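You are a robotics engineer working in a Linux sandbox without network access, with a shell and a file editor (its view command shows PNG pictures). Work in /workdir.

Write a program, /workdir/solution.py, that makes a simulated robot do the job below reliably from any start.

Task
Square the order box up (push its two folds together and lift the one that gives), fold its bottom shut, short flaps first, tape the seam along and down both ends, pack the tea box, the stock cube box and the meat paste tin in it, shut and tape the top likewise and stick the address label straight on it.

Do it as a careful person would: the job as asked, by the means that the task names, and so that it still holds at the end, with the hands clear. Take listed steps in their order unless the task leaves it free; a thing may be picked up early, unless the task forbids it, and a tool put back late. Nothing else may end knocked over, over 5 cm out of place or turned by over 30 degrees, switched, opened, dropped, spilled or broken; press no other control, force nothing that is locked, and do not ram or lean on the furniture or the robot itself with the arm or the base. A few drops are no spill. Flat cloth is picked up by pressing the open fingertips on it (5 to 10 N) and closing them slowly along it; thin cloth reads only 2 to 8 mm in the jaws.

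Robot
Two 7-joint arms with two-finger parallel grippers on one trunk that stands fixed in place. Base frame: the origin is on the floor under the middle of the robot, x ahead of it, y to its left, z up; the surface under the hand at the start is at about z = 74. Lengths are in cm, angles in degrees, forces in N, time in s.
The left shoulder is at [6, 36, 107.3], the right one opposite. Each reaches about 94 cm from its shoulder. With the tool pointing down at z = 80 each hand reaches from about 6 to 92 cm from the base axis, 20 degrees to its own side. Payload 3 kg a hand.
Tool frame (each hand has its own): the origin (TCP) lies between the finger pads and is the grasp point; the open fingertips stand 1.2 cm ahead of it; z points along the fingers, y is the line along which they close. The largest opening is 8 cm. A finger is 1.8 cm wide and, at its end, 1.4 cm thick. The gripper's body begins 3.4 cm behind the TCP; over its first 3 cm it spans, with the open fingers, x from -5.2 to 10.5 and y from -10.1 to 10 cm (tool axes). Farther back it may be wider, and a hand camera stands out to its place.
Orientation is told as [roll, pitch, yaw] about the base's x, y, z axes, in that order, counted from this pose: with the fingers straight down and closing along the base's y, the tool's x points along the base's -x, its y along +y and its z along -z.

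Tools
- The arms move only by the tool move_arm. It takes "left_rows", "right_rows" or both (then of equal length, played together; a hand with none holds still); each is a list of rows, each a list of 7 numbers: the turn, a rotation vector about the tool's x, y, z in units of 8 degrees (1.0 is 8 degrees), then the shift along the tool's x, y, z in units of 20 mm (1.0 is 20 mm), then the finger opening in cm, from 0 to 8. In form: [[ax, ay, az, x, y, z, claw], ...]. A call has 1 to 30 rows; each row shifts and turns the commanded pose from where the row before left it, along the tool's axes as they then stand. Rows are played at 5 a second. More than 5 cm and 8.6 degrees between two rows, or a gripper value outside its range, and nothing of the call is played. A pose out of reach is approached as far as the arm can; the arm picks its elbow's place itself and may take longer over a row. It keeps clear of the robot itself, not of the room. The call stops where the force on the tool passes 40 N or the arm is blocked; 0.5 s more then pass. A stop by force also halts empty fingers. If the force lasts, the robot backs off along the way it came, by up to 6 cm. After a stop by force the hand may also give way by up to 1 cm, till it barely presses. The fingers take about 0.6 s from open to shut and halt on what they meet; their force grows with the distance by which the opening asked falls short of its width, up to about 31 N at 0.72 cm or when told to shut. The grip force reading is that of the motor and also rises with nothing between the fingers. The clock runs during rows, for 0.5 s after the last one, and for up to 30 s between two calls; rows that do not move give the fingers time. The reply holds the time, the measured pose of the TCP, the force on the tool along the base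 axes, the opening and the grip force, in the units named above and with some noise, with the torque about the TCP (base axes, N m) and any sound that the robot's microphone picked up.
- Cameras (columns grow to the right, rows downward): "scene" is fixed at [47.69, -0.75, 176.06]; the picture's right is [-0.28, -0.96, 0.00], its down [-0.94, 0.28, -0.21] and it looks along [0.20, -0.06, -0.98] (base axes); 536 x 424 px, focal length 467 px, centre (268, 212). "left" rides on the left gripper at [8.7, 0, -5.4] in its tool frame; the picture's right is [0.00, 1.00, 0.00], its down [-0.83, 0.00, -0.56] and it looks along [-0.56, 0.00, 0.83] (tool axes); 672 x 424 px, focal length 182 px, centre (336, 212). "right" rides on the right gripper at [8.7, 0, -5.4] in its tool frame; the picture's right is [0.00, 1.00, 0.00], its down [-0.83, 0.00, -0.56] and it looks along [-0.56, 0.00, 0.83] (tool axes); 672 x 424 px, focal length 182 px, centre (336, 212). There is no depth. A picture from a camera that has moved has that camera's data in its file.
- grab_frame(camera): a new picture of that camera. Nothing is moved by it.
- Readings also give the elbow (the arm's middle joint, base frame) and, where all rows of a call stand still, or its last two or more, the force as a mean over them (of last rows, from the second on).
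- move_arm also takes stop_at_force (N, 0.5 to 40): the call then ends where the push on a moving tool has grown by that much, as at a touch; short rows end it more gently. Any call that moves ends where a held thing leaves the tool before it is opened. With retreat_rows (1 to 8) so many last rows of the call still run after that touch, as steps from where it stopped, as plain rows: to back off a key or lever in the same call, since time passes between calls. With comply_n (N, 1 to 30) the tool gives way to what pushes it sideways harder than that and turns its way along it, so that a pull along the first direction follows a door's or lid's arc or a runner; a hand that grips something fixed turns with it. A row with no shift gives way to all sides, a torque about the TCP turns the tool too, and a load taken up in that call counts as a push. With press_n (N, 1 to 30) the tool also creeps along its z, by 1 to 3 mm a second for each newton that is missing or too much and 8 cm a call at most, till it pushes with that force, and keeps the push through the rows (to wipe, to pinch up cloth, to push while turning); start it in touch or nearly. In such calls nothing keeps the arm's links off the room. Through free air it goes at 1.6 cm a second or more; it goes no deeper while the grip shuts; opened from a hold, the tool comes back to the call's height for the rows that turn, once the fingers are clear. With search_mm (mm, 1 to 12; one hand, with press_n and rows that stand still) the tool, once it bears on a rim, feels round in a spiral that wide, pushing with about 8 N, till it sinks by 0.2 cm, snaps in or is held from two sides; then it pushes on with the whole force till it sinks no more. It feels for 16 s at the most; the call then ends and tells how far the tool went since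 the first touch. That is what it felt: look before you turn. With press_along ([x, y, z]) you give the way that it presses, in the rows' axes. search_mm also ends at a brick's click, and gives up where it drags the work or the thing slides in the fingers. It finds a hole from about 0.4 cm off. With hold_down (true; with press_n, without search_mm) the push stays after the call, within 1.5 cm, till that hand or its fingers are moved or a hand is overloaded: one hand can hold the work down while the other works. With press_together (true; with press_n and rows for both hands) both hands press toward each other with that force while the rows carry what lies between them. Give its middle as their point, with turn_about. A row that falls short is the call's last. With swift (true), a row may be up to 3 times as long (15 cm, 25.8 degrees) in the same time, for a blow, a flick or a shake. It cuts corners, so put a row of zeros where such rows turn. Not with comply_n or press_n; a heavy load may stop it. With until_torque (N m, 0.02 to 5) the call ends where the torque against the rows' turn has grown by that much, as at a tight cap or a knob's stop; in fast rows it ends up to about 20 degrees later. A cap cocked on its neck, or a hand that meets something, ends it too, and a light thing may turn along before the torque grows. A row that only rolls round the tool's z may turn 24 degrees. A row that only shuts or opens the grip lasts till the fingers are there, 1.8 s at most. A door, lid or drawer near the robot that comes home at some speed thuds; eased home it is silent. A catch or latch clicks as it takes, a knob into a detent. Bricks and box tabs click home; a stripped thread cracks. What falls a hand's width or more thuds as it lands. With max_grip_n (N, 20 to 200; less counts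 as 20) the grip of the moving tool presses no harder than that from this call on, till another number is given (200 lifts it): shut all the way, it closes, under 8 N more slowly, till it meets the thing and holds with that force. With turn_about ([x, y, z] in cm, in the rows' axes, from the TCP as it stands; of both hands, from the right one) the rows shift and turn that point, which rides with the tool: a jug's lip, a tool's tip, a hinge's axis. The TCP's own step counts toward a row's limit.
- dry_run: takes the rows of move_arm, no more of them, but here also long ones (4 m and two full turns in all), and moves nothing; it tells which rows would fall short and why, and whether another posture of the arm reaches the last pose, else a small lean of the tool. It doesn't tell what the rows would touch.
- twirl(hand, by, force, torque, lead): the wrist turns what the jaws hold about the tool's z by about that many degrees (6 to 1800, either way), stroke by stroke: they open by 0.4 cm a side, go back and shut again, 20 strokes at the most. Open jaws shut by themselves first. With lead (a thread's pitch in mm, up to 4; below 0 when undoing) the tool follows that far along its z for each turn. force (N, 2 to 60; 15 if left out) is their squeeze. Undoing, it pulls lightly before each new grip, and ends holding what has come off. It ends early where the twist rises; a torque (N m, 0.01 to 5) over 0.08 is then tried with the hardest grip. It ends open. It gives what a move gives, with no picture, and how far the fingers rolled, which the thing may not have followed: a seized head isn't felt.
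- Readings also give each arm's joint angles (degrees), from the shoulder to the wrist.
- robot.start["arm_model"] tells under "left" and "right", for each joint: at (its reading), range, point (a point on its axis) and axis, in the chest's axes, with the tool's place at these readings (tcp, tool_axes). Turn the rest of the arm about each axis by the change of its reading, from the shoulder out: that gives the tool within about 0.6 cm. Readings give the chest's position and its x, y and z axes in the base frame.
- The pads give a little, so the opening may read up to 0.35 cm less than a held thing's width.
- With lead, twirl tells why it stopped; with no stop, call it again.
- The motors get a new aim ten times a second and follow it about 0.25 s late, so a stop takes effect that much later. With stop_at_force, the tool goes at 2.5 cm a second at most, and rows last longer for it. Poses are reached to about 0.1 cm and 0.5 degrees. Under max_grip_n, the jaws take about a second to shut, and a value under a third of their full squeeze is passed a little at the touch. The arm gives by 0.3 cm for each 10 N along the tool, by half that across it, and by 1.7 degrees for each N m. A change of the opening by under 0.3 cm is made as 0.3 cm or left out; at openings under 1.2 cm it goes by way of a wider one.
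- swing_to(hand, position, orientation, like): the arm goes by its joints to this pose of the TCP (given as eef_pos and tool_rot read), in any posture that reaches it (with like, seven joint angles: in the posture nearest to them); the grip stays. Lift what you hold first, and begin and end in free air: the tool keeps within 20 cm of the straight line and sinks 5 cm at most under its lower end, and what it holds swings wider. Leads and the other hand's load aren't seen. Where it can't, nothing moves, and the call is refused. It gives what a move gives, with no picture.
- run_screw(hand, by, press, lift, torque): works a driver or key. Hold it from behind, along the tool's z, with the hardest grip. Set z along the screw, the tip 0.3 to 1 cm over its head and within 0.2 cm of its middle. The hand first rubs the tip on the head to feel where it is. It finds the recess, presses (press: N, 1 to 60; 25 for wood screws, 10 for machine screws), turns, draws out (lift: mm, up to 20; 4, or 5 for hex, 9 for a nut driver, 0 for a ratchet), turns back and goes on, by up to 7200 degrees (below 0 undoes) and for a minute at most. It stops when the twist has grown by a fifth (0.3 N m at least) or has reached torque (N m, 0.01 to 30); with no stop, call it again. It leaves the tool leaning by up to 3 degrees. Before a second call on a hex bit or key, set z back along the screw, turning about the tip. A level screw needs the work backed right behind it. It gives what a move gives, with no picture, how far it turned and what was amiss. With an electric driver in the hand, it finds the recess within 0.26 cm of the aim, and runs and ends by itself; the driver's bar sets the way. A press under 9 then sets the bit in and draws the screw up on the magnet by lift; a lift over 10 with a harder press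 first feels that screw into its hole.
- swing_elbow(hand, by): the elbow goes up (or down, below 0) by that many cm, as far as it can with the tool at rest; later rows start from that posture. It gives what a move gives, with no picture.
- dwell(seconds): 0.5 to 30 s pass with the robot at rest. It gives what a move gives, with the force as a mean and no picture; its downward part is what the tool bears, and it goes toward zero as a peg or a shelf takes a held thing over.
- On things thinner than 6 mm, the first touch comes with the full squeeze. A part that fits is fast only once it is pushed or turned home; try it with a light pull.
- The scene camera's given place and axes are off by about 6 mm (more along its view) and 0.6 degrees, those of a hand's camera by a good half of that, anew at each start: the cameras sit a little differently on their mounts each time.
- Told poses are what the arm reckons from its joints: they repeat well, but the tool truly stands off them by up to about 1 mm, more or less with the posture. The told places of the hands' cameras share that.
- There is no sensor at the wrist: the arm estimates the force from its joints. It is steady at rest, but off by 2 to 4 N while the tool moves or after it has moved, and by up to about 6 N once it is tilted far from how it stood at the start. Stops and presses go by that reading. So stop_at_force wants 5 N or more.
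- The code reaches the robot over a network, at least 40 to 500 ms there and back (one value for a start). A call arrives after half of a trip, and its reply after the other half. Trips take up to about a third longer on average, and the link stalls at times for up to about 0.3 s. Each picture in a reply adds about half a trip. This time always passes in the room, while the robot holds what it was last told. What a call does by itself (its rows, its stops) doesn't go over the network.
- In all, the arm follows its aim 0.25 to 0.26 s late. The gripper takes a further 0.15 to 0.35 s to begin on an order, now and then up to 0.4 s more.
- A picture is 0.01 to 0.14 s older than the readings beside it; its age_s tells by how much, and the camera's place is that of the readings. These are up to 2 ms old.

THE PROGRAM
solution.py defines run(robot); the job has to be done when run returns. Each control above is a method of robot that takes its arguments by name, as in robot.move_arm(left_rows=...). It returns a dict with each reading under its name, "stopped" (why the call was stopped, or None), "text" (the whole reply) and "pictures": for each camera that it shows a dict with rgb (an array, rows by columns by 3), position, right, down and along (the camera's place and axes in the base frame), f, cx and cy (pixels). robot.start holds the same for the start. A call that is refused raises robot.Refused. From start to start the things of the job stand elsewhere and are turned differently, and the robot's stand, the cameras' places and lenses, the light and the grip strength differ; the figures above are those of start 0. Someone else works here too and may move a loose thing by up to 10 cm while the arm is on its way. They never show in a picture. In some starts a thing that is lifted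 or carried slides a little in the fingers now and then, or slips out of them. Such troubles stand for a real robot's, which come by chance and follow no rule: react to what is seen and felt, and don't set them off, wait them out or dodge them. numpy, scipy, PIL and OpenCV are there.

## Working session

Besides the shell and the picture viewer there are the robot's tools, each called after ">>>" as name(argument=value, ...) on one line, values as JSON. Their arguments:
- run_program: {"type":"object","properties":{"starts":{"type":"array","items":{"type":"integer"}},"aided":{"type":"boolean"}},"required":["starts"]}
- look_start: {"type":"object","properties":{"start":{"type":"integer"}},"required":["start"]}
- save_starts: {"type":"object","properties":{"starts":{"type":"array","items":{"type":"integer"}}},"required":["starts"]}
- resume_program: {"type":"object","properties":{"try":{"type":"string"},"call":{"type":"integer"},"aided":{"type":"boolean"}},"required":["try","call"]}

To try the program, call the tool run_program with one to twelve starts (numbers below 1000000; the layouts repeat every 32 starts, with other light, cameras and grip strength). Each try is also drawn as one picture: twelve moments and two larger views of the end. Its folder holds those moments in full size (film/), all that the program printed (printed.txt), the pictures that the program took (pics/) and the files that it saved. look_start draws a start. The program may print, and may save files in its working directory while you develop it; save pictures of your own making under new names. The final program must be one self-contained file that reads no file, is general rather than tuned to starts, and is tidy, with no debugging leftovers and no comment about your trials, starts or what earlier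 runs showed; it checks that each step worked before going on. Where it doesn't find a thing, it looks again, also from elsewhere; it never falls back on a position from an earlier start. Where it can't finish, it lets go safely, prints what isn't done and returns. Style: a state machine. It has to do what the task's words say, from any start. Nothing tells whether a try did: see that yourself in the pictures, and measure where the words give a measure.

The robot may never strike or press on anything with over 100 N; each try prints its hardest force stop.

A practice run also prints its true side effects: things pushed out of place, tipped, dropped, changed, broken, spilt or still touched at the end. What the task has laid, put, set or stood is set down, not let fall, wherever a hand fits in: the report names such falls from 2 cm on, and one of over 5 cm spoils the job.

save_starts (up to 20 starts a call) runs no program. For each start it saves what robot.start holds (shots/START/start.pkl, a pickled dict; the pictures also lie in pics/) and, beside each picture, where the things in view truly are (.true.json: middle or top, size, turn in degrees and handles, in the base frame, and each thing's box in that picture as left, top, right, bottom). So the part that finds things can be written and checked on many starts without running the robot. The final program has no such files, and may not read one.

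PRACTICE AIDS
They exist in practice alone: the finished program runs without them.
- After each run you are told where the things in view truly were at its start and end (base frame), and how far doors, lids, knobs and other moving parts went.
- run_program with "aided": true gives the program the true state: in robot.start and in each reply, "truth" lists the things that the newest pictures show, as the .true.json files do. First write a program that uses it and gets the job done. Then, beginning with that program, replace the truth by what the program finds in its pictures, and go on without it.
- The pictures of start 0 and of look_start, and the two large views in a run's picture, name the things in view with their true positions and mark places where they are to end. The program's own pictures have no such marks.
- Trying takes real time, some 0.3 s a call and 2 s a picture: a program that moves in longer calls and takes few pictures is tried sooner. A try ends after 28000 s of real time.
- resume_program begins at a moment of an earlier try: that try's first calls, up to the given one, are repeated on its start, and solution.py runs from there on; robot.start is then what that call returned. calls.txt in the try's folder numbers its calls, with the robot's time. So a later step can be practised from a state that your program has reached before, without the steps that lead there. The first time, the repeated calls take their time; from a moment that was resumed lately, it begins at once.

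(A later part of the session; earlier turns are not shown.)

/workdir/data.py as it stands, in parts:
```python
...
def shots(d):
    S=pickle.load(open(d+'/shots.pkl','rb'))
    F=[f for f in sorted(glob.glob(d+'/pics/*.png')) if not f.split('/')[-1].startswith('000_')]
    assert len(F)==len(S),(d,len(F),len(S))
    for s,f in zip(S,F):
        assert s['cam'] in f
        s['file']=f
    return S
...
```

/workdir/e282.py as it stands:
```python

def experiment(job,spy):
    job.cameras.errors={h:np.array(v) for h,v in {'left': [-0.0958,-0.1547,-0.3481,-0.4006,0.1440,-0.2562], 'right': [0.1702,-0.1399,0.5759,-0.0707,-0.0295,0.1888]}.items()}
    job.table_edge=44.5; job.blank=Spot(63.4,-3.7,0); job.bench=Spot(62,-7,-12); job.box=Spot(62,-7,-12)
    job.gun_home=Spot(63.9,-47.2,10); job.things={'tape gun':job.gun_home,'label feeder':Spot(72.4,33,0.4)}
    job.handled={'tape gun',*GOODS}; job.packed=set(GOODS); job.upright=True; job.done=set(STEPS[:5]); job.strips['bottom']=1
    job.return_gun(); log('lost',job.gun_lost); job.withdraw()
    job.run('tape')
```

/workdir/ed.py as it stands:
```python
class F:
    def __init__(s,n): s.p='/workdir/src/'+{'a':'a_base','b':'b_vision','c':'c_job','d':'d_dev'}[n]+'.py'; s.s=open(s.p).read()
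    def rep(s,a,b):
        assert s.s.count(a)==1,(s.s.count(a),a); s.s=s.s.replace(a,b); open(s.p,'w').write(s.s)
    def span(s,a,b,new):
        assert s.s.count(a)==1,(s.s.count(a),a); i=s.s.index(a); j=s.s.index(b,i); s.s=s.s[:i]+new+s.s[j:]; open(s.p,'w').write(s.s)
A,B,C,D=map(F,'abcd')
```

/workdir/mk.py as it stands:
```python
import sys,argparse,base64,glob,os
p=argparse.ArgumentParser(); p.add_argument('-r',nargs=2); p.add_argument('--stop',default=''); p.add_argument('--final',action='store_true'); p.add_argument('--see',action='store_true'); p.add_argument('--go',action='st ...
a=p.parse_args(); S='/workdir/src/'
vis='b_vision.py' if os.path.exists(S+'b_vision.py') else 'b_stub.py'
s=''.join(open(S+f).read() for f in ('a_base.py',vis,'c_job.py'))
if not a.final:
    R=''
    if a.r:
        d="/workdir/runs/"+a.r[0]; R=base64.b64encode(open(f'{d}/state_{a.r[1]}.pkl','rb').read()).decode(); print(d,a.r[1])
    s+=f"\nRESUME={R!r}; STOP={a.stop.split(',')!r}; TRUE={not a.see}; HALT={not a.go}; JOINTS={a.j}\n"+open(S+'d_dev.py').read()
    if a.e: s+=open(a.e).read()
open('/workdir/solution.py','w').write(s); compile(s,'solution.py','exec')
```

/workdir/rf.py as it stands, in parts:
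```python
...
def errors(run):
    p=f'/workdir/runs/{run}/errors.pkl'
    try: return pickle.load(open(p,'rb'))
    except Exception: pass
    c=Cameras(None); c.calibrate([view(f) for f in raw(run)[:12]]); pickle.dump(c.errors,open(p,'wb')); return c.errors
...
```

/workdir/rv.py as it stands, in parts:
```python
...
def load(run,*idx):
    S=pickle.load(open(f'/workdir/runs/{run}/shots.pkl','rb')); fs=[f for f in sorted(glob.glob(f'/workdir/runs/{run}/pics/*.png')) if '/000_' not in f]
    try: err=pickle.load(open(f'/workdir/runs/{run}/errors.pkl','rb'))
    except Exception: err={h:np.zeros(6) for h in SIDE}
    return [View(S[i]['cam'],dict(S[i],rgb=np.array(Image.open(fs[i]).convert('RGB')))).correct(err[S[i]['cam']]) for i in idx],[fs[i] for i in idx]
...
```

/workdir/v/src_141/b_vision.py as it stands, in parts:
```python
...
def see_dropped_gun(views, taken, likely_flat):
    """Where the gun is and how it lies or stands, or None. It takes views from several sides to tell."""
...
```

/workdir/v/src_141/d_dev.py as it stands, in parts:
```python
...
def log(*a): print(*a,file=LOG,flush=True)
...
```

View /workdir/runs/144_start282/film.png

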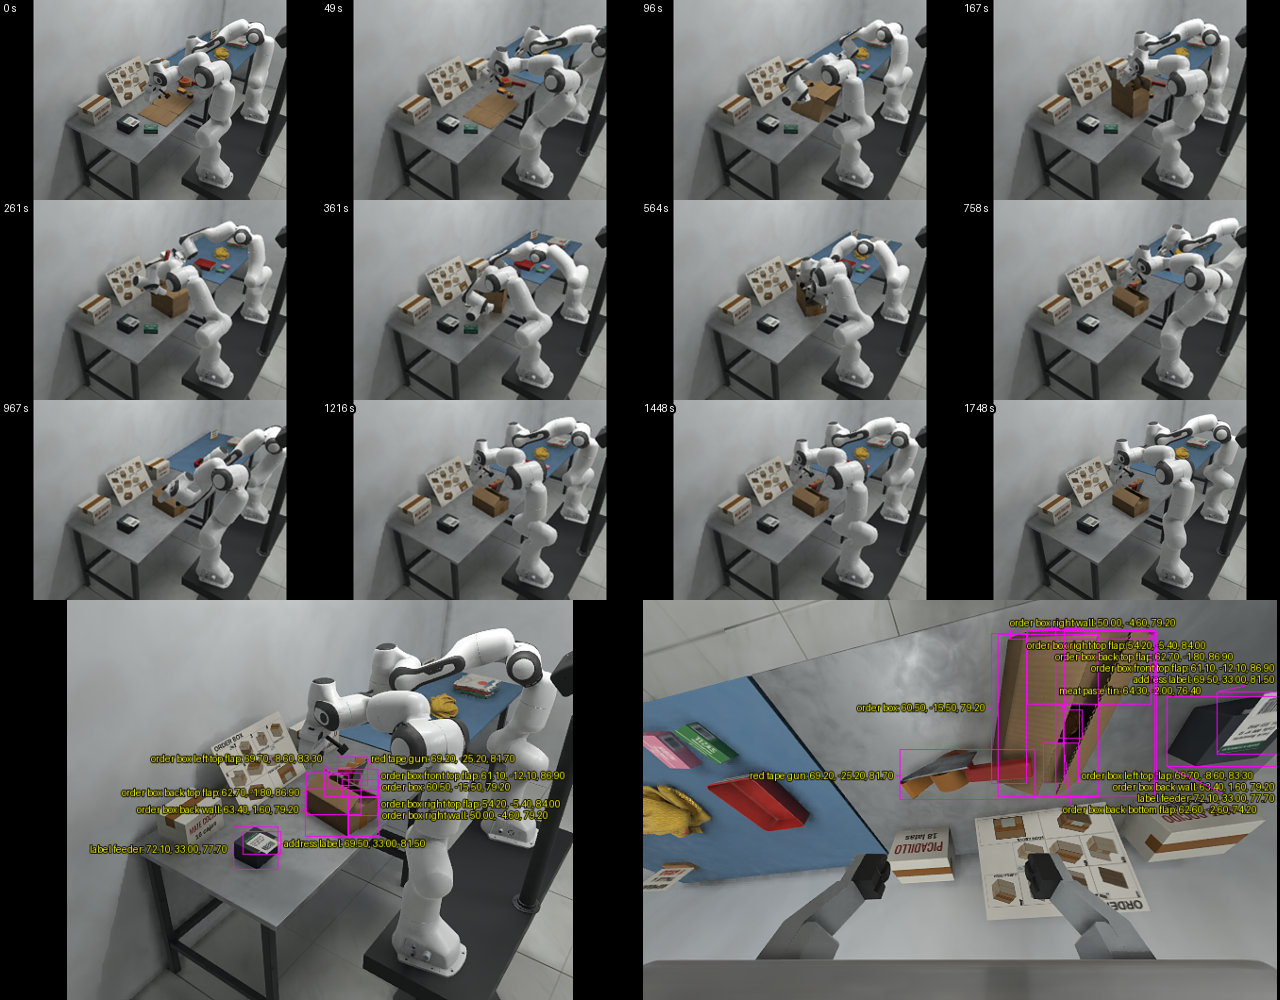

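```bash
cd /workdir; grep -nE "BLOCKS_ON_EDGE|^ROLL|^HANDLE|def axle_height|^PLATE|^BLOCKS" -A3 src/a_base.py src/b_vision.py | cut -d: -f2- | cut -c1-170 | head -80; grep -n "^def locate" -B62 -A40 src/b_vision.py | cut -c1-170; cat rv.py; grep -h DROPPED runs/1[23][0-9]_*/log.txt | cut -c1-200 | awk '!s[$3$NF]++' | head -40
```

```text
36:ROLLER, ROLLER_RADIUS = np.array([-17.25, -3.3, 0.0]), 1.25
37:HANDLE_WIDTH, HANDLE_HEIGHT = 2.2, 2.9
src/a_base.py-38-TAIL = 6.1  # how far down each end of the box the roller goes
39:PLATE_OVERHANG = 2.4  # when the gun lies on its other side, its plate covers that much more of the handle
src/a_base.py-40-
src/a_base.py-41-

--
61:HANDLE = prism(rectangle(12.8, 2.0, -5.55), 1.6, 4.3)
62:ROLL, ROLL_RADIUS = np.array([6.85, 2.75, HANDLE_HEIGHT]), 5.2  # of tape, on the gun
src/b_vision.py-63-# On its other side the gun rests on the handle's end, and its plate hides most of the roll.
64:PLATE_UP = [*(face @ rot(Y, -4).T - 0.3 * Z for face in HANDLE), sheet(circle(3.6, 6.85, -2.75)[11:], 5.3),
src/b_vision.py-65-            sheet(rectangle(12, 5.6, 5, -1.5), 5.4).view(Cover)]
src/b_vision.py-66-
 its colour, the parts that have that colour and the ways it is turned at first.
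--
88:BLOCKS = {
 [(*size, 0, 0)] for name, size in GOODS.items()},
 [(10.6, 10.6, 5.6, 6.9, 2.7), (13, 2.4, 4.4, -5.5, 0), (10, 6, 5.6, 14, -1.5)],
 [(11.2, 12, 7.7, 0, 0), (3.2, 7.8, 7.7, -7, 0)],
--
94:BLOCKS_ON_EDGE = {49: [(6, 6, 10.4, 1.5, 0), (4, 3, 17, -3.5, 0), (6, 3, 22, -8.5, 0), (9, 6, 8, 9, 0)],
 [(6, 6, 10.4, -1.5, 0), (4, 6, 13.5, 4, 0), (3, 6, 16, 7.5, 0), (15, 3, 8, -11.5, 0)],
 [(6, 6, 11.3, 0, 0), (9, 6, 8, -7.5, 0), (16, 3, 5, 11, 0)]}
src/b_vision.py-97-
--
99:def axle_height(pitch):
100:    return BLOCKS_ON_EDGE[pitch][0][2] - ROLL_RADIUS
src/b_vision.py-101-
src/b_vision.py-102-
src/b_vision.py-103-# ------------------------------------------------------------------ vision
--
351:    spot, support = max(attempt(LOOKS['tape gun'][1]), attempt(PLATE_UP, fallen=True), *map(on_edge, BLOCKS_ON_EDGE),
 found[1].mean() + 0.1 * (likely_flat and not found[0].pitch))
src/b_vision.py-353-    return spot if np.sum(support > 0.45) >= 3 else None
src/b_vision.py-354-
210-def search(views, colour, faces, spots, height):
211-    """The likeliest of the spots, best first: the model has its colour there and its surroundings have not."""
212-    faces = [face for face in faces if type(face) is not Cover]
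213-    middles = [face.mean(axis=0) for face in faces]
214-    rims = [np.vstack([face, (face + np.roll(face, 1, axis=0)) / 2]) for face in faces]
215-    inside = np.vstack([middle + 0.8 * (rim - middle) for middle, rim in zip(middles, rims)] + middles)
216-    low, high = inside.min(axis=0), inside.max(axis=0)
217-    ring = sheet((low + high)[:2] / 2 + circle(1.0) * (0.7 * (high - low)[:2] + 2), (low + high)[2] / 2)
218-    merits = []
219-    for part in np.array_split(spots, len(spots) // 1500 + 1):
220-        turns = Rotation.from_euler('z', part[:, 2:], degrees=True).as_matrix()
221-        points = np.vstack([inside, ring]) @ turns.transpose(0, 2, 1) + sheet(part[:, :2], TABLE + height)[:, None]
222-        shares = sum(view.share(colour, points) for view in views)
223-        merits.extend(shares[:, :len(inside)].mean(axis=1) - 0.6 * shares[:, len(inside):].mean(axis=1))
224-    merits = np.array(merits)
225-    while merits.max() > 0.15:
226-        best = spots[np.argmax(merits)]
227-        merits[np.linalg.norm((spots - best) * (1, 1, 0.03), axis=1) < 4] = 0
228-        yield best
229-
230-
231-def fit(views, colour, model, guess, height):
232-    """Move x, y, yaw and the model's own angles until its outline lies on the colour's edges.
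233-
234-    Returns them with the share of the outline that does, in each view.
235-    """
236-    def placed(values):
237-        turn = rot(Z, values[2])
238-        return [face @ turn.T + (values[0], values[1], TABLE + height) for face in model(*values[3:])]
239-
240-    def sides(values):
241-        faces = placed(values)
242-        starts = np.vstack(faces)
243-        return starts, np.vstack([np.roll(face, -1, axis=0) for face in faces]) - starts
244-
245-    def edge_points(values):
246-        starts, spans = sides(values)
247-        return starts[owners] + fractions[:, None] * spans[owners]
248-
249-    def misses(values):
250-        points = edge_points(values)
251-        return np.concatenate([((view.project(points[chosen]) - targets) * normals).sum(axis=1)
252-                               for view, chosen, targets, normals in matches] + [(values - guess)[2:] / 15])
253-
254-    values = guess = np.array(guess, float)
255-    counts = np.ceil(np.linalg.norm(sides(values)[1], axis=1) / 0.9).astype(int)
256-    owners = np.repeat(np.arange(len(counts)), counts)
257-    fractions = np.concatenate([(np.arange(count) + 0.5) / count for count in counts])
258-    for reach in (14, 9, 6, 4, 3, 2):
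259-        matches, support = [], []
260-        for view in views:
261-            chosen, pixels, normals = view.outline(placed(values), edge_points(values), sides(values)[1][owners])
262-            offsets = view.edges(colour, pixels, normals, reach)
263-            seen = np.isfinite(offsets)
264-            matches.append((view, chosen[seen], (pixels + offsets[:, None] * normals)[seen], normals[seen]))
265-            in_picture = np.isfinite(view.sample(view.light, pixels, np.nan))
266-            support.append(np.sum(np.abs(offsets[seen]) < reach) / max(in_picture.sum(), len(chosen) / 2, 1))
267-        values = least_squares(misses, values, bounds=(guess - 20, guess + 20), loss='cauchy', f_scale=reach / 3,
268-                               max_nfev=8).x
269-    return values, np.array(support)
270-
271-
272:def locate(views, colour, model, spots, angles=(), height=0.0, tries=8, taken=lambda spot: False):
273-    """The best fit from among the spots that are not taken, and its support in each view."""
274-    fits = [(Spot(0, 0, 0), np.zeros(len(views)))]
275-    for guess in islice(search(views, colour, model(*angles), spots, height), tries):
276-        values, support = fit(views, colour, model, [*guess, *angles], height)
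277-        if not taken(Spot(*values[:3])):
278-            fits.append((Spot(*values[:3]), support))
279-            if support.mean() > 0.8:
280-                break
281-    return max(fits, key=lambda found: found[1].max() + found[1].mean())
282-
283-
284-def grid(xs, ys, yaws):
285-    return np.array(list(product(xs, ys, yaws)), float)
286-
287-
288-def all_over(yaws):
289-    return grid(np.arange(42, 103, 1.5), np.arange(-76, 53, 1.5), yaws)
290-
291-
292-def around(spot, span, turn):
293-    offsets = np.arange(-span, span + 0.1, 1.5)
294-    return grid(spot.x + offsets, spot.y + offsets, spot.yaw + np.arange(-turn, turn + 1, 10))
295-
296-
297-def see_box(views, shapes, yaw, deck):
298-    """Which of the shapes the box has and where it is, or None. The first shape has the benefit of the doubt."""
299-    models = {'flat': (partial(lying_tube, 2), ()), 'lying': (lying_tube, (63,)),
300-              **{shape: (partial(standing_box, deck), (90, *angles)) for shape, angles in FLAP_ANGLES.items()}}
301-    spots = grid(np.arange(48, 87, 2), np.arange(-40, 21, 2), yaw + np.arange(-25, 26, 10))
302-    fits = {shape: locate(views, 'card', models[shape][0], spots, models[shape][1], tries=2) for shape in shapes}
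303-    shape = max(fits, key=lambda shape: fits[shape][1].mean() + 0.08 * (shape == shapes[0]))
304-    spot, support = fits[shape]
305-    return (shape, replace(spot, yaw=wrap(spot.yaw + 35, 180) - 35)) if support.mean() > 0.55 else None
306-
307-
308-def facing_lid(views, tin):
309-    """A fallen tin has much the same outline from all sides. Its golden ends tell how it is turned."""
310-    view = max(views, key=lambda view: view.share('red', sheet(circle(1.5, tin.x, tin.y), TABLE + 4)).sum())
311-
312-    def lid_seen(spot):
import pickle,glob
from PIL import Image
for f in ('a_base','b_vision','c_job'): exec(open(f'/workdir/src/{f}.py').read())
def load(run,*idx):
    S=pickle.load(open(f'/workdir/runs/{run}/shots.pkl','rb')); fs=[f for f in sorted(glob.glob(f'/workdir/runs/{run}/pics/*.png')) if '/000_' not in f]
    try: err=pickle.load(open(f'/workdir/runs/{run}/errors.pkl','rb'))
    except Exception: err={h:np.zeros(6) for h in SIDE}
    return [View(S[i]['cam'],dict(S[i],rgb=np.array(Image.open(fs[i]).convert('RGB')))).correct(err[S[i]['cam']]) for i in idx],[fs[i] for i in idx]
def show(fs,out='/workdir/v/a.png'):
    o=Image.new('RGB',(672*min(2,len(fs)),424*((len(fs)+1)//2)))
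    for k,f in enumerate(fs): o.paste(Image.open(f),(672*(k%2),424*(k//2)))
    o.save(out)
   DROPPED p6 [81.4,10.7,124.5,-21.0] [0.19, 0.19, 0.27, 0.28, 0.05, 0.03, 0.45, 0.45] ([83.7, 7.4, 78.9], 123.0, 90, [[88.8, -0.4, 77.2]])
   DROPPED p26 [81.4,10.7,124.3,-21.0] [0.15, 0.15, 0.2, 0.2, 0.05, 0.03, 0.37, 0.37] ([83.7, 7.4, 78.9], 123.0, 90, [[88.8, -0.4, 77.2]])
   DROPPED p46 [81.4,10.6,124.5,-21.0] [0.14, 0.13, 0.2, 0.2, 0.04, 0.04, 0.37, 0.37] ([83.7, 7.3, 78.9], 124.0, 90, [[88.8, -0.5, 77.2]])
   DROPPED p66 [77.1,-2.2,157.1,1.0] [0.15, 0.15, 0.27, 0.26, 0.04, 0.04, 0.21, 0.22] ([75.4, 1.0, 76.7], 154.0, 176, [[83.1, -4.6, 76.1]])
   DROPPED p86 [73.6,6.8,151.9,1.0] [0.1, 0.1, 0.25, 0.26, 0.04, 0.03, 0.23, 0.24] ([71.8, 10.0, 76.7], 151.0, 176, [[79.1, 4.0, 76.1]])
   DROPPED p6 [64.0,14.0,-164.2,49.0] [0.06, 0.06, 0.06, 0.06, 0.51, 0.51, 0.15, 0.15] ([65.4, 14.5, 82.7], -166.0, 90, [[70.2, 15.7, 90.8]])
   DROPPED p26 [64.0,14.0,195.8,49.0] [0.05, 0.05, 0.06, 0.06, 0.55, 0.55, 0.15, 0.15] ([65.4, 14.5, 82.7], -166.0, 90, [[70.2, 15.7, 90.8]])
   DROPPED p46 [64.0,14.0,-164.6,49.0] [0.06, 0.06, 0.06, 0.06, 0.55, 0.55, 0.14, 0.14] ([65.4, 14.5, 82.7], -166.0, 90, [[70.2, 15.7, 90.8]])
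   DROPPED p66 [65.6,7.9,211.2,49.0] [0.04, 0.04, 0.08, 0.08, 0.55, 0.53, 0.16, 0.15] ([66.8, 8.7, 82.7], -150.0, 90, [[71.1, 11.2, 90.8]])
   DROPPED p86 None [0.14, 0.13, 0.07, 0.07, 0.08, 0.08, 0.12, 0.12] ([62.5, 15.6, 79.4], -104.0, 22, [[63.0, 24.6, 82.4]])
   DROPPED p6 [78.0,5.0,163.3,1.0] [0.24, 0.24, 0.35, 0.39, 0.06, 0.06, 0.29, 0.3] ([75.8, 7.8, 76.7], 161.0, 176, [[84.0, 3.2, 76.1]])
   DROPPED p26 [69.2,15.4,131.2,-21.0] [0.22, 0.22, 0.24, 0.24, 0.07, 0.07, 0.29, 0.28] ([71.2, 14.9, 76.7], 130.0, 176, [[75.9, 6.7, 76.1]])
   DROPPED p46 [68.4,13.8,129.8,-21.0] [0.13, 0.1, 0.24, 0.24, 0.06, 0.07, 0.25, 0.25] ([70.3, 13.6, 76.7], 130.0, 176, [[74.9, 5.3, 76.1]])
   DROPPED p66 [68.4,13.9,129.7,-21.0] [0.13, 0.1, 0.24, 0.24, 0.05, 0.03, 0.26, 0.26] ([70.3, 13.6, 76.7], 130.0, 176, [[74.9, 5.3, 76.1]])
   DROPPED p106 [68.4,13.9,129.8,-21.0] [0.13, 0.1, 0.24, 0.24, 0.07, 0.07, 0.24, 0.25] ([70.3, 13.6, 76.7], 130.0, 176, [[74.9, 5.3, 76.1]])
   DROPPED p126 [68.5,13.9,129.5,-21.0] [0.18, 0.18, 0.23, 0.23, 0.06, 0.07, 0.26, 0.26] ([70.3, 13.6, 76.7], 130.0, 176, [[74.9, 5.3, 76.1]])
   DROPPED p166 [68.4,14.0,129.7,-21.0] [0.13, 0.1, 0.24, 0.24, 0.07, 0.07, 0.26, 0.26] ([70.3, 13.6, 76.7], 130.0, 176, [[74.9, 5.3, 76.1]])
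   DROPPED p113 [64.8,-37.7,161.1,-21.0] [0.12, 0.12, 0.2, 0.19, 0.08, 0.08, 0.53, 0.52] ([68.5, -39.0, 78.9], 161.0, 90, [[77.3, -42.0, 77.2]])
   DROPPED p142 [65.0,-37.7,161.3,-21.0] [0.12, 0.12, 0.2, 0.2, 0.05, 0.03, 0.53, 0.53] ([68.5, -39.0, 78.9], 161.0, 90, [[77.3, -42.0, 77.2]])
   DROPPED p166 [65.0,-37.8,161.5,-21.0] [0.13, 0.13, 0.19, 0.19, 0.07, 0.07, 0.52, 0.52] ([68.5, -39.1, 78.9], 161.0, 90, [[77.4, -42.1, 77.2]])
   DROPPED p190 [64.9,-38.0,161.1,-21.0] [0.13, 0.13, 0.2, 0.19, 0.05, 0.04, 0.52, 0.53] ([68.5, -39.3, 78.9], 161.0, 90, [[77.4, -42.3, 77.2]])
   DROPPED p117 [81.1,-43.5,129.9,-21.0] [0.13, 0.14, 0.14, 0.13, 0.09, 0.09, 0.32, 0.31] ([83.1, -46.5, 78.9], 130.0, 90, [[89.2, -53.6, 77.2]])
   DROPPED p143 [81.1,-43.5,129.6,-21.0] [0.14, 0.14, 0.13, 0.11, 0.09, 0.09, 0.32, 0.31] ([83.2, -46.6, 78.9], 130.0, 90, [[89.2, -53.7, 77.2]])
   DROPPED p196 [81.1,-43.8,129.5,-21.0] [0.14, 0.14, 0.16, 0.15, 0.09, 0.08, 0.31, 0.31] ([83.2, -46.8, 78.9], 130.0, 90, [[89.2, -53.9, 77.2]])
   DROPPED p12 [64.9,-37.7,161.4,-21.0] [0.12, 0.11, 0.2, 0.19, 0.05, 0.03, 0.53, 0.53] ([68.5, -39.0, 78.9], 161.0, 90, [[77.3, -42.0, 77.2]])
   DROPPED p36 [62.1,-48.6,178.1,-21.0] [0.21, 0.21, 0.28, 0.29, 0.1, 0.09, 0.54, 0.54] ([65.8, -48.8, 78.9], 178.0, 90, [[75.2, -49.1, 77.2]])
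   DROPPED p12 [71.0,-53.4,155.0,186.0] [0.19, 0.18, 0.21, 0.21, 0.07, 0.09, 0.29, 0.28, 0.36, 0.36] ([67.8, -52.0, 78.6], -25.0, 90, [[59.5, -48.2, 75.8]])
   DROPPED p52 [73.5,-45.2,180.0,186.0] [0.18, 0.18, 0.2, 0.2, 0.05, 0.06, 0.24, 0.24, 0.39, 0.38] ([69.9, -45.2, 78.6], 1.0, 90, [[60.8, -45.2, 75.8]])
   DROPPED p78 [71.7,-55.4,150.4,186.0] [0.16, 0.17, 0.17, 0.19, 0.07, 0.07, 0.24, 0.25, 0.33, 0.33] ([68.6, -53.7, 78.6], -29.0, 90, [[60.7, -49.2, 75.8]])
   DROPPED p117 [74.7,-47.5,175.2,186.0] [0.24, 0.25, 0.22, 0.22, 0.09, 0.08, 0.22, 0.24, 0.37, 0.37] ([71.1, -47.3, 78.6], -5.0, 90, [[62.1, -46.5, 75.8]])
   DROPPED p143 [72.0,-57.7,145.7,186.0] [0.16, 0.17, 0.19, 0.19, 0.07, 0.08, 0.26, 0.26, 0.33, 0.33] ([69.1, -55.7, 78.6], -34.0, 90, [[61.6, -50.6, 75.8]])
   DROPPED p179 [75.6,-50.2,169.9,186.0] [0.18, 0.18, 0.22, 0.22, 0.05, 0.05, 0.21, 0.22, 0.36, 0.36] ([72.1, -49.6, 78.6], -10.0, 90, [[63.1, -48.1, 75.8]])
   DROPPED p54 [73.3,-47.0,175.1,186.0] [0.21, 0.22, 0.19, 0.2, 0.07, 0.08, 0.2, 0.21, 0.38, 0.37] ([69.7, -46.8, 78.6], -5.0, 90, [[60.7, -46.0, 75.8]])
   DROPPED p80 [71.4,-55.3,150.6,186.0] [0.17, 0.17, 0.2, 0.2, 0.09, 0.08, 0.22, 0.23, 0.33, 0.34] ([68.3, -53.6, 78.6], -29.0, 90, [[60.4, -49.2, 75.8]])
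   DROPPED p124 [74.0,-49.5,169.8,186.0] [0.2, 0.2, 0.22, 0.22, 0.09, 0.09, 0.28, 0.27, 0.36, 0.36] ([70.6, -48.9, 78.6], -10.0, 90, [[61.6, -47.3, 75.8]])
   DROPPED p150 [71.0,-58.2,143.4,186.0] [0.17, 0.16, 0.19, 0.19, 0.08, 0.08, 0.26, 0.26, 0.32, 0.32] ([68.2, -56.1, 78.6], -36.0, 90, [[60.9, -50.7, 75.8]])
   DROPPED p195 [74.5,-52.3,163.7,186.0] [0.19, 0.19, 0.2, 0.2, 0.08, 0.09, 0.21, 0.21, 0.33, 0.33] ([71.1, -51.4, 78.6], -16.0, 90, [[62.4, -48.9, 75.8]])
   DROPPED p12 [71.0,-53.4,155.1,186.0] [0.18, 0.18, 0.21, 0.21, 0.07, 0.07, 0.3, 0.3, 0.35, 0.36] ([67.8, -52.0, 78.6], -25.0, 90, [[59.5, -48.2, 75.8]])
   DROPPED p47 [81.6,-29.9,-122.1,-21.0] [0.25, 0.25, 0.4, 0.4, 0.08, 0.08, 0.61, 0.61, 0.48, 0.48] ([83.5, -26.4, 78.9], -123.0, 90, [[88.6, -18.5, 77.2]])
   DROPPED p0 [77.4,-59.9,28.8] [0.56, 0.56, 0.25, 0.28, 0.09, 0.09, 0.31, 0.3, 0.36, 0.36] ([79.3, -56.8, 76.9], 29.0, 0, [[72.0, -62.9, 76.9]])
```

```bash
cd /workdir && sed -n 92,101p src/b_vision.py && python - <<'E'
from ed import *
B.rep("""BLOCKS_ON_EDGE = {49: [(6, 6, 10.4, 1.5, 0), (4, 3, 17, -3.5, 0), (6, 3, 22, -8.5, 0), (9, 6, 8, 9, 0)],
""","""BLOCKS_ON_EDGE = {49: [(6, 6, 10.4, 1.5, 0), (4, 3, 17, -3.5, 0), (6, 3, 22, -8.5, 0), (9, 6, 8, 9, 0)],
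                  27: [(6, 6, 10.4, 0.5, 0), (5, 3, 13.5, -5.5, 0), (8, 3, 17.5, -12, 0), (9, 6, 9, 9, 0)],
                  4: [(6, 6, 10.4, -1, 0), (9, 6, 12, 7.5, 0), (15, 3, 10.5, -11.5, 0)],
""")
E
cat > dg.py <<'E'
# see_dropped_gun offline on all logged view sets
import re,sys,time
from multiprocessing import Pool
import rv
from rv import *
import rf
def cases():
    seen=set()
    for f in sorted(glob.glob('/workdir/runs/1[234][0-9]_*/log.txt')):
        run=f.split('/')[-2]
        for l in open(f):
            m=re.match(r'\s+DROPPED p(\d+) (\S+) \[.*?\] \((.*)\)',l)
            if m and (run.split('_')[1],m[3][:12]) not in seen:
                seen.add((run.split('_')[1],m[3][:12])); yield run,int(m[1]),m[2],m[3]
def one(c):
    run,p,old,truth=c
    try:
        S=pickle.load(open(f'/workdir/runs/{run}/shots.pkl','rb'))
        if not glob.glob(f'/workdir/runs/{run}/errors.pkl'):
            base=[r for r in sorted(glob.glob('/workdir/runs/1[0-9][0-9]_'+run.split('_')[1]+'/errors.pkl'))]
            if base: pickle.dump(pickle.load(open(base[0],'rb')),open(f'/workdir/runs/{run}/errors.pkl','wb'))
        vs,fs=load(run,*range(p,p+12)); sup=[]; loc=rv.locate
        def spy(*a,**k):
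            o=loc(*a,**k); sup.append(round(float(o[1].mean()),2)); return o
        rv.locate=spy; t=time.time(); o=rv.see_dropped_gun(vs,lambda s:False,False); rv.locate=loc
        return f"{run} p{p} old {old} new {o and [round(float(v),1) for v in (o.x,o.y,o.yaw,o.fallen,o.pitch)]} {sup[1::2]} {time.time()-t:.0f}s true {truth[:32]}"
    except Exception as e: return f'{run} p{p} {e!r}'
if __name__=='__main__':
    with Pool(4) as P:
        for r in P.imap(one,list(cases())): print(r,flush=True)
E
nproc; OMP_NUM_THREADS=1 timeout 570 python dg.py
```

```text
}
# The same for a gun on edge, by its pitch: on its roll and nose, on its roll and handle, or with its roll on top.
BLOCKS_ON_EDGE = {49: [(6, 6, 10.4, 1.5, 0), (4, 3, 17, -3.5, 0), (6, 3, 22, -8.5, 0), (9, 6, 8, 9, 0)],
                  -21: [(6, 6, 10.4, -1.5, 0), (4, 6, 13.5, 4, 0), (3, 6, 16, 7.5, 0), (15, 3, 8, -11.5, 0)],
                  186: [(6, 6, 11.3, 0, 0), (9, 6, 8, -7.5, 0), (16, 3, 5, 11, 0)]}


def axle_height(pitch):
    return BLOCKS_ON_EDGE[pitch][0][2] - ROLL_RADIUS

2
125_start26 p6 old [81.4,10.7,124.5,-21.0] new [81.4, 10.7, 124.5, 1.0, -21.0] [0.19, 0.28, 0.03, 0.05, 0.11, 0.45, 0.38] 113s true [83.7, 7.4, 78.9], 123.0, 90, [[
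125_start26 p46 old [81.4,10.6,124.5,-21.0] new [81.4, 10.6, 124.5, 1.0, -21.0] [0.13, 0.22, 0.04, 0.06, 0.11, 0.37, 0.28] 113s true [83.7, 7.3, 78.9], 124.0, 90, [[
125_start26 p66 old [77.1,-2.2,157.1,1.0] new [77.6, -2.1, 155.7, 1.0, 0.0] [0.15, 0.51, 0.04, 0.06, 0.11, 0.22, 0.25] 114s true [75.4, 1.0, 76.7], 154.0, 176, [
125_start26 p86 old [73.6,6.8,151.9,1.0] new [73.6, 7.0, 151.8, 1.0, 0.0] [0.11, 0.53, 0.03, 0.06, 0.11, 0.24, 0.24] 114s true [71.8, 10.0, 76.7], 151.0, 176, 
126_start1 p6 old [64.0,14.0,-164.2,49.0] new [64.0, 14.0, -164.2, 1.0, 49.0] [0.06, 0.06, 0.51, 0.1, 0.12, 0.14, 0.11] 107s true [65.4, 14.5, 82.7], -166.0, 90, 
126_start1 p66 old [65.6,7.9,211.2,49.0] new [65.6, 7.9, 211.2, 1.0, 49.0] [0.04, 0.04, 0.53, 0.11, 0.11, 0.15, 0.11] 110s true [66.8, 8.7, 82.7], -150.0, 90, [
126_start1 p86 old None new [59.8, 12.1, -104.5, 1.0, 4.0] [0.13, 0.07, 0.08, 0.09, 0.37, 0.12, 0.12] 107s true [62.5, 15.6, 79.4], -104.0, 22, 
127_start14 p6 old [78.0,5.0,163.3,1.0] new [78.5, 5.0, 162.2, 1.0, 0.0] [0.24, 0.57, 0.06, 0.1, 0.13, 0.3, 0.32] 109s true [75.8, 7.8, 76.7], 161.0, 176, [
127_start14 p26 old [69.2,15.4,131.2,-21.0] new [72.1, 11.5, 131.0, 1.0, 0.0] [0.22, 0.41, 0.07, 0.07, 0.12, 0.28, 0.24] 107s true [71.2, 14.9, 76.7], 130.0, 176, 
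127_start14 p46 old [68.4,13.8,129.8,-21.0] new [71.2, 9.9, 129.6, 1.0, 0.0] [0.1, 0.42, 0.07, 0.06, 0.12, 0.25, 0.24] 107s true [70.3, 13.6, 76.7], 130.0, 176, 
129_start238 p113 old [64.8,-37.7,161.1,-21.0] new [64.8, -37.7, 161.1, 1.0, -21.0] [0.12, 0.19, 0.08, 0.06, 0.12, 0.52, 0.31] 109s true [68.5, -39.0, 78.9], 161.0, 90, 
129_start238 p166 old [65.0,-37.8,161.5,-21.0] new [65.0, -37.8, 161.5, 1.0, -21.0] [0.13, 0.19, 0.07, 0.06, 0.11, 0.52, 0.3] 108s true [68.5, -39.1, 78.9], 161.0, 90, 
129_start238 p190 old [64.9,-38.0,161.1,-21.0] new [64.9, -38.0, 161.1, 1.0, -21.0] [0.13, 0.19, 0.04, 0.07, 0.11, 0.53, 0.32] 111s true [68.5, -39.3, 78.9], 161.0, 90, 
129_start246 p117 old [81.1,-43.5,129.9,-21.0] new [81.1, -43.5, 129.9, 1.0, -21.0] [0.14, 0.13, 0.09, 0.11, 0.11, 0.31, 0.15] 108s true [83.1, -46.5, 78.9], 130.0, 90, 
129_start246 p143 old [81.1,-43.5,129.6,-21.0] new [81.1, -43.5, 129.6, 1.0, -21.0] [0.14, 0.11, 0.09, 0.06, 0.1, 0.31, 0.22] 114s true [83.2, -46.6, 78.9], 130.0, 90, 
129_start246 p196 old [81.1,-43.8,129.5,-21.0] new [81.1, -43.8, 129.5, 1.0, -21.0] [0.14, 0.15, 0.08, 0.06, 0.1, 0.31, 0.23] 113s true [83.2, -46.8, 78.9], 130.0, 90, 
131_start238 p36 old [62.1,-48.6,178.1,-21.0] new [62.1, -48.6, 178.1, 1.0, -21.0] [0.21, 0.29, 0.09, 0.1, 0.11, 0.54, 0.34] 110s true [65.8, -48.8, 78.9], 178.0, 90, 
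133_start251 p12 old [71.0,-53.4,155.0,186.0] new [71.0, -53.4, 155.0, 1.0, 186.0] [0.18, 0.21, 0.09, 0.07, 0.13, 0.28, 0.36] 111s true [67.8, -52.0, 78.6], -25.0, 90, 
133_start251 p52 old [73.5,-45.2,180.0,186.0] new [73.5, -45.2, 180.0, 1.0, 186.0] [0.18, 0.2, 0.06, 0.1, 0.13, 0.24, 0.38] 112s true [69.9, -45.2, 78.6], 1.0, 90, [[
133_start251 p78 old [71.7,-55.4,150.4,186.0] new [71.7, -55.4, 150.4, 1.0, 186.0] [0.17, 0.19, 0.06, 0.04, 0.13, 0.25, 0.33] 111s true [68.6, -53.7, 78.6], -29.0, 90, 
```

```bash
cd /workdir && cp runs/143_start282/errors.pkl runs/144_start282/ && python - <<'E'
from ed import *
B.rep("# The same for a gun on edge, by its pitch: on its roll and nose, on its roll and handle, or with its roll on top.",
      "# The same for a gun on edge, by its pitch: on its roll, from nose down to handle down, or with its roll on top.")
E
OMP_NUM_THREADS=1 timeout 500 python - <<'E'
from dg import *
cs=[c for c in cases() if c[0].startswith(('144','139','140','138'))]
cs=[c for c in cs if c[0].startswith('144')]+[c for c in cs if not c[0].startswith('144')][:4]
with Pool(2) as P:
    for r in P.imap(one,cs): print(r,flush=True)
E
```

```text
144_start282 p12 old None new [69.6, -28.2, -76.8, 1.0, 27.0] [0.06, 0.06, 0.2, 0.59, 0.16, 0.13, 0.13] 46s true [69.2, -25.4, 81.8], -76.0, 90, 
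144_start282 p38 old None new [69.7, -27.9, -75.7, 1.0, 27.0] [0.06, 0.06, 0.24, 0.6, 0.15, 0.14, 0.09] 46s true [69.2, -25.2, 81.7], -76.0, 90, 
138_start1 p40 old [63.0,14.9,183.9,49.0] new [63.0, 14.9, 183.9, 1.0, 49.0] [0.06, 0.06, 0.53, 0.14, 0.11, 0.15, 0.12] 44s true [64.6, 15.0, 82.7], -177.0, 90, 
139_start26 p40 old [65.3,11.8,41.8,1.0] new [65.3, 11.8, 41.8, 1.0, 0.0] [0.21, 0.48, 0.03, 0.06, 0.11, 0.28, 0.35] 45s true [68.9, 12.5, 76.7], 41.0, 176, [
140_start1 p26 old None new [59.6, 19.1, -142.9, 1.0, 4.0] [0.14, 0.07, 0.12, 0.17, 0.39, 0.15, 0.12] 47s true [64.6, 19.8, 79.7], -136.0, 25, 
```

```bash
cd /workdir; python mk.py --go --see -e e282.py
```

```text
(no output)
```

>>> resume_program(try="143_start282", call=357, aided=true)

```text
start 282: the program ran to its end; ended at 1016 s after 199 calls; force stops 0; side effects: none; picture: runs/145_start282/film.png
truly, at the start (base frame, cm): order box middle [63.5, 4.5, 74.2], turned -90.0 degrees; tea box middle [56.4, 26.5, 76.0], turned -145.0 degrees; order box inside top [59.0, 4.5, 82.8], turned -90.0 degrees; stock cube box middle [66.0, -31.5, 75.4], turned -4.0 degrees; meat paste tin middle [56.0, -29.0, 75.9], turned -40.0 degrees; address label middle [69.5, 33.0, 81.5], turned -90.0 degrees; order box back bottom flap middle [54.1, -12.5, 75.2], turned to 0.0 degrees (shut 90.0, open 0.0); order box back wall middle [63.5, -12.5, 75.2], turned to 178.0 degrees (shut 90.0, open 0.0); order box left bottom flap middle [54.5, 8.0, 74.9], turned to 0.0 degrees (shut 90.0, open 0.0); label feeder middle [72.1, 33.0, 77.7], turned -90.0 degrees; red tape gun middle [66.9, -45.1, 76.9], turned 10.0 degrees; order box left wall middle [63.5, 8.0, 74.9], turned to 2.0 degrees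 (shut 90.0, open 0.0); order box back top flap middle [72.9, -12.5, 75.2], turned to 0.0 degrees (shut 90.0, open 0.0); order box front bottom flap middle [54.1, 4.5, 74.2], turned to 0.0 degrees (shut 90.0, open 0.0); order box left top flap middle [72.5, 8.0, 74.9], turned to 0.0 degrees (shut 90.0, open 0.0); order box front top flap middle [72.9, 4.5, 74.2], turned to 0.0 degrees (shut 90.0, open 0.0)
truly, at the end (base frame, cm): order box middle [59.9, -16.2, 79.2], turned 168.0 degrees; address label middle [63.6, -3.8, 84.5], turned -104.0 degrees; order box front top flap middle [60.8, -12.0, 84.3], turned to 90.1 degrees (shut 90.0, open 0.0); order box right top flap middle [53.9, -5.9, 83.9], turned to 90.0 degrees (shut 90.0, open 0.0); order box back top flap middle [62.3, -3.4, 84.3], turned to 90.3 degrees (shut 90.0, open 0.0); order box back wall middle [63.2, 0.8, 79.2], turned to 91.4 degrees (shut 90.0, open 0.0); order box right wall middle [49.6, -5.1, 79.2], turned to 88.6 degrees (shut 90.0, open 0.0); red tape gun middle [66.9, -44.9, 76.9], turned 10.0 degrees
truly, parts that move: order box back bottom flap turns from 90 (shut) to 0 (open) degrees: 0 at the start, 0 to 0 on the way, 0 at the end; order box back wall turns from 90 (shut) to 0 (open) degrees: 178 at the start, 91.4 to 178 on the way, 91.4 at the end; order box left bottom flap turns from 90 (shut) to 0 (open) degrees: 0 at the start, 0 to 89.8 on the way, 89.7 at the end; order box left wall turns from 90 (shut) to 0 (open) degrees: 2 at the start, 2 to 88.6 on the way, 88.6 at the end; order box back top flap turns from 90 (shut) to 0 (open) degrees: 0 at the start, 0 to 90.3 on the way, 90.3 at the end; order box front bottom flap turns from 90 (shut) to 0 (open) degrees: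 0 at the start, 0 to 90.1 on the way, 90 at the end; order box left top flap turns from 90 (shut) to 0 (open) degrees: 0 at the start, 0 to 98.8 on the way, 98.7 at the end; order box front top flap turns from 90 (shut) to 0 (open) degrees: 0 at the start, 0 to 90.3 on the way, 90.1 at the end
tape: stopped in row 16 (right hand): the held thing left the tool; the commanded pose is now the measured one
The order is packed, taped and labelled.
```

```bash
cd /workdir; grep -vE "^[0-9]+ t[0-9]+ l.* r" runs/145_start282/log.txt | cut -c1-230 | head -75
```

```text
1 t673 r[60.1,-35.2,29.1] F[-1,1,-1] w8.00  heard: thud
2 t678 r[63.9,-47.2,21.0] F[-1,3,2] w8.00  
3 t681 r[63.9,-47.3,5.0] F[-4,3,13] w7.97  
4 t682 r[63.9,-47.4,5.0] F[-1,2,3] w8.00 TOUCH 
5 t684 r[63.9,-47.3,5.1] F[0,1,5] w5.03  
6 t685 r[63.8,-47.4,23.8] F[0,1,0] w5.00  
lost None
7 t686 l[49.1,14.6,39.0] F[1,0,-1] w7.96  
8 t688 r[63.8,-47.3,23.8] F[-1,1,2] w6.50  
== tape call 9 t689
   THING p0 tape gun [59.0,-46.4,150.8,1.0] [0.28,0.47][0.69,0.99] err[0.2,0.1,0.8] ([57.2, -43.4, 76.7], 150.0, 176)
   THING p2 tape gun [58.9,-46.4,150.7,1.0] [0.17,0.43][0.66,0.97] err[0.3,0.1,0.7] ([57.2, -43.4, 76.7], 150.0, 176)
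   things tape[0.63,0.96]err[0.2,0.1,0.8] label[0.9,0.72]
   BOX p4 long flaps ajar -> long flaps ajar[62.0,-7.6,-13.3] [0.83,0.81][0.51,0.36][0.49,0.66] err[0.0,0.2,-0.8] btf43 fbf90 ftf45 lbf90 ltf99 lw89 rtf88 ([60.2, -16.3, 79.2], 167.0, 90)
19 t701 r[64.2,-49.2,24.7] F[0,3,2] w8.00  
   THING p6 tape gun [58.9,-46.4,150.2,1.0] [0.95] err[0.3,0.1,0.2] ([57.2, -43.4, 76.7], 150.0, 176)
21 t703 r[60.7,-47.4,15.0] F[0,2,-1] w8.00  
   THING p7 tape gun [58.9,-46.4,150.0,1.0] [0.89] err[0.2,0.1,0.0] ([57.2, -43.4, 76.7], 150.0, 176)
23 t706 r[61.0,-47.6,8.8] F[0,2,1] w5.00  
24 t709 r[61.0,-47.6,2.8] F[0,3,2] w5.00  
25 t711 r[61.0,-47.7,2.9] F[1,3,3] w2.20 g24  
26 t716 r[61.5,-47.6,20.8] F[2,2,-4] w2.20 g24  
27 t720 r[60.1,-39.6,26.4] F[-1,3,-1] w0.00 g19 q[-22,24,0,106,52,97,18] stopped in row 16 (right hand): the held thing left the tool; the commanded pose is now the measured one 
28 t722 r[60.1,-39.6,26.4] F[-1,3,-1] w5.02  
29 t723 r[60.1,-39.6,26.4] F[-1,3,-1] w5.02  
SETBACK stopped in row 16 (right hand): the held thing left the tool; the commanded pose is now the measured one
30 t724 l[49.0,15.0,39.0] F[1,-1,0] w7.96  
31 t725 r[60.1,-39.6,26.4] F[-1,3,-1] w6.52  
== tape call 32 t726
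   THING p8 tape gun None [0.38,0.4][0.61,0.65]  ([76.8, -32.9, 76.9], 66.0, 0)
   THING p10 tape gun None [0.62,0.63][0.72,0.66]  ([76.8, -32.9, 76.9], 66.0, 0)
   THING p12 tape gun None [0.53,0.69][0.5,0.66]  ([76.8, -32.9, 76.9], 66.0, 0)
   THING p14 tape gun [77.0,-36.4,66.4] [0.9,0.98][0.55,0.79] err[0.2,0.1,0.4] ([76.8, -32.9, 76.9], 66.0, 0)
   THING p16 tape gun [77.0,-36.4,66.5] [0.9,0.98][0.55,0.82] err[0.2,0.2,0.5] ([76.8, -32.9, 76.9], 66.0, 0)
   things tape[0.9,0.98]err[0.2,0.2,0.6] label[0.91,0.69]err[0.0,0.2,-89.6]
   BOX p18 long flaps ajar -> long flaps ajar[62.0,-7.7,-13.7] [0.8,0.63][0.55,0.37][0.66,0.5] err[0.1,0.0,-1.1] btf43 fbf90 ftf45 lbf90 ltf99 lw89 rtf88 ([60.2, -16.3, 79.2], 167.0, 90)
51 t753 r[74.7,-41.8,24.9] F[0,3,0] w8.00  
   THING p20 tape gun [77.0,-36.4,66.1] [0.98] err[0.2,0.1,0.1] ([76.8, -32.9, 76.9], 66.0, 0)
53 t755 r[76.2,-38.3,14.9] F[-1,0,2] w8.00  
   THING p21 tape gun [77.0,-36.6,66.3] [0.92] err[0.0,0.1,0.3] ([76.8, -32.9, 76.9], 66.0, 0)
55 t758 r[76.9,-36.5,8.9] F[0,2,3] w5.00  
56 t761 r[77.0,-36.6,2.9] F[1,2,2] w5.00  
57 t762 r[77.0,-36.6,2.9] F[2,2,2] w2.20 g24  
58 t766 r[63.8,-47.2,20.9] F[1,2,-3] w2.20 g24  
59 t772 r[59.3,-35.9,29.0] F[0,0,-6] w2.20 g24  
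60 t774 r[77.8,-27.0,25.9] F[-1,2,-6] w2.20 g24  
61 t776 r[81.1,-12.5,25.9] F[0,1,-4] w2.20 g24  
62 t778 l[57.1,-2.4,39.6] F[2,0,-1] w7.96  
   SLIP p22 ('[-0.3,0.0,0.2]', np.float64(19.0)) [0.81] true [-0.2,0.0,0.1] 18.1
64 t784 l[70.4,27.2,26.9] F[2,1,-1] w0.92  
65 t785 l[70.5,27.1,26.6] F[2,2,0] w0.92  
66 t786 r[81.2,-12.5,39.6] F[0,0,-6] w2.20 g24  
67 t790 r[66.4,10.8,36.0] F[0,2,-5] w2.20 g24  
68 t791 l[68.8,20.3,26.6] F[3,2,1] w0.92  
69 t794 l[67.5,14.6,26.5] F[4,4,-3] w0.92  
70 t798 l[71.9,33.0,36.1] F[0,0,-1] w0.92  
71 t802 r[81.1,-12.6,39.7] F[-2,3,-3] w2.20 g24  
72 t804 r[81.2,-12.6,26.2] F[1,3,-6] w2.20 g24  
73 t807 l[57.3,-2.5,39.5] F[1,0,1] w0.92  
74 t808 l[57.1,-2.4,39.6] F[1,1,0] w0.92  
   SLIP p23 ('[-0.6,0.0,-0.0]', np.float64(-0.2)) [0.76] true [-0.4,0.0,0.0] -0.5
76 t810 l[53.8,-5.9,22.0] F[0,0,0] w7.96  
77 t813 l[53.9,-6.0,12.4] F[-1,-1,11] w7.87  
78 t814 l[53.9,-6.0,12.2] F[-2,-1,13] w7.85  
79 t815 l[53.9,-6.0,11.9] F[-2,-1,13] w7.82  
80 t816 l[53.9,-6.0,11.8] F[-3,0,16] w7.81  
81 t816 l[53.9,-6.0,11.8] F[-3,0,18] w7.81  
82 t817 l[53.9,-6.0,11.8] F[-3,0,20] w7.81  
83 t818 l[53.9,-6.0,11.8] F[-4,1,22] w7.81  
84 t820 r[77.6,-11.5,22.7] F[0,1,-5] w2.20 g24 L[-4,1,23]  
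85 t824 r[75.4,-11.0,25.0] F[4,0,-5] w2.48 g24 L[-4,1,22]  heard: rip, snap, rip
86 t828 r[75.3,-11.0,28.7] F[1,2,-3] w2.27 g24 L[-4,1,22]  heard: rip
87 t832 r[73.2,-10.4,30.9] F[0,1,-5] w2.20 g24 L[-4,1,22]  
88 t832 r[73.1,-10.5,30.7] F[1,0,-6] w2.20 g24 L[-4,1,22]  
89 t833 r[73.1,-10.4,30.4] F[-1,0,-6] w2.20 g24 L[-4,1,22]  
```

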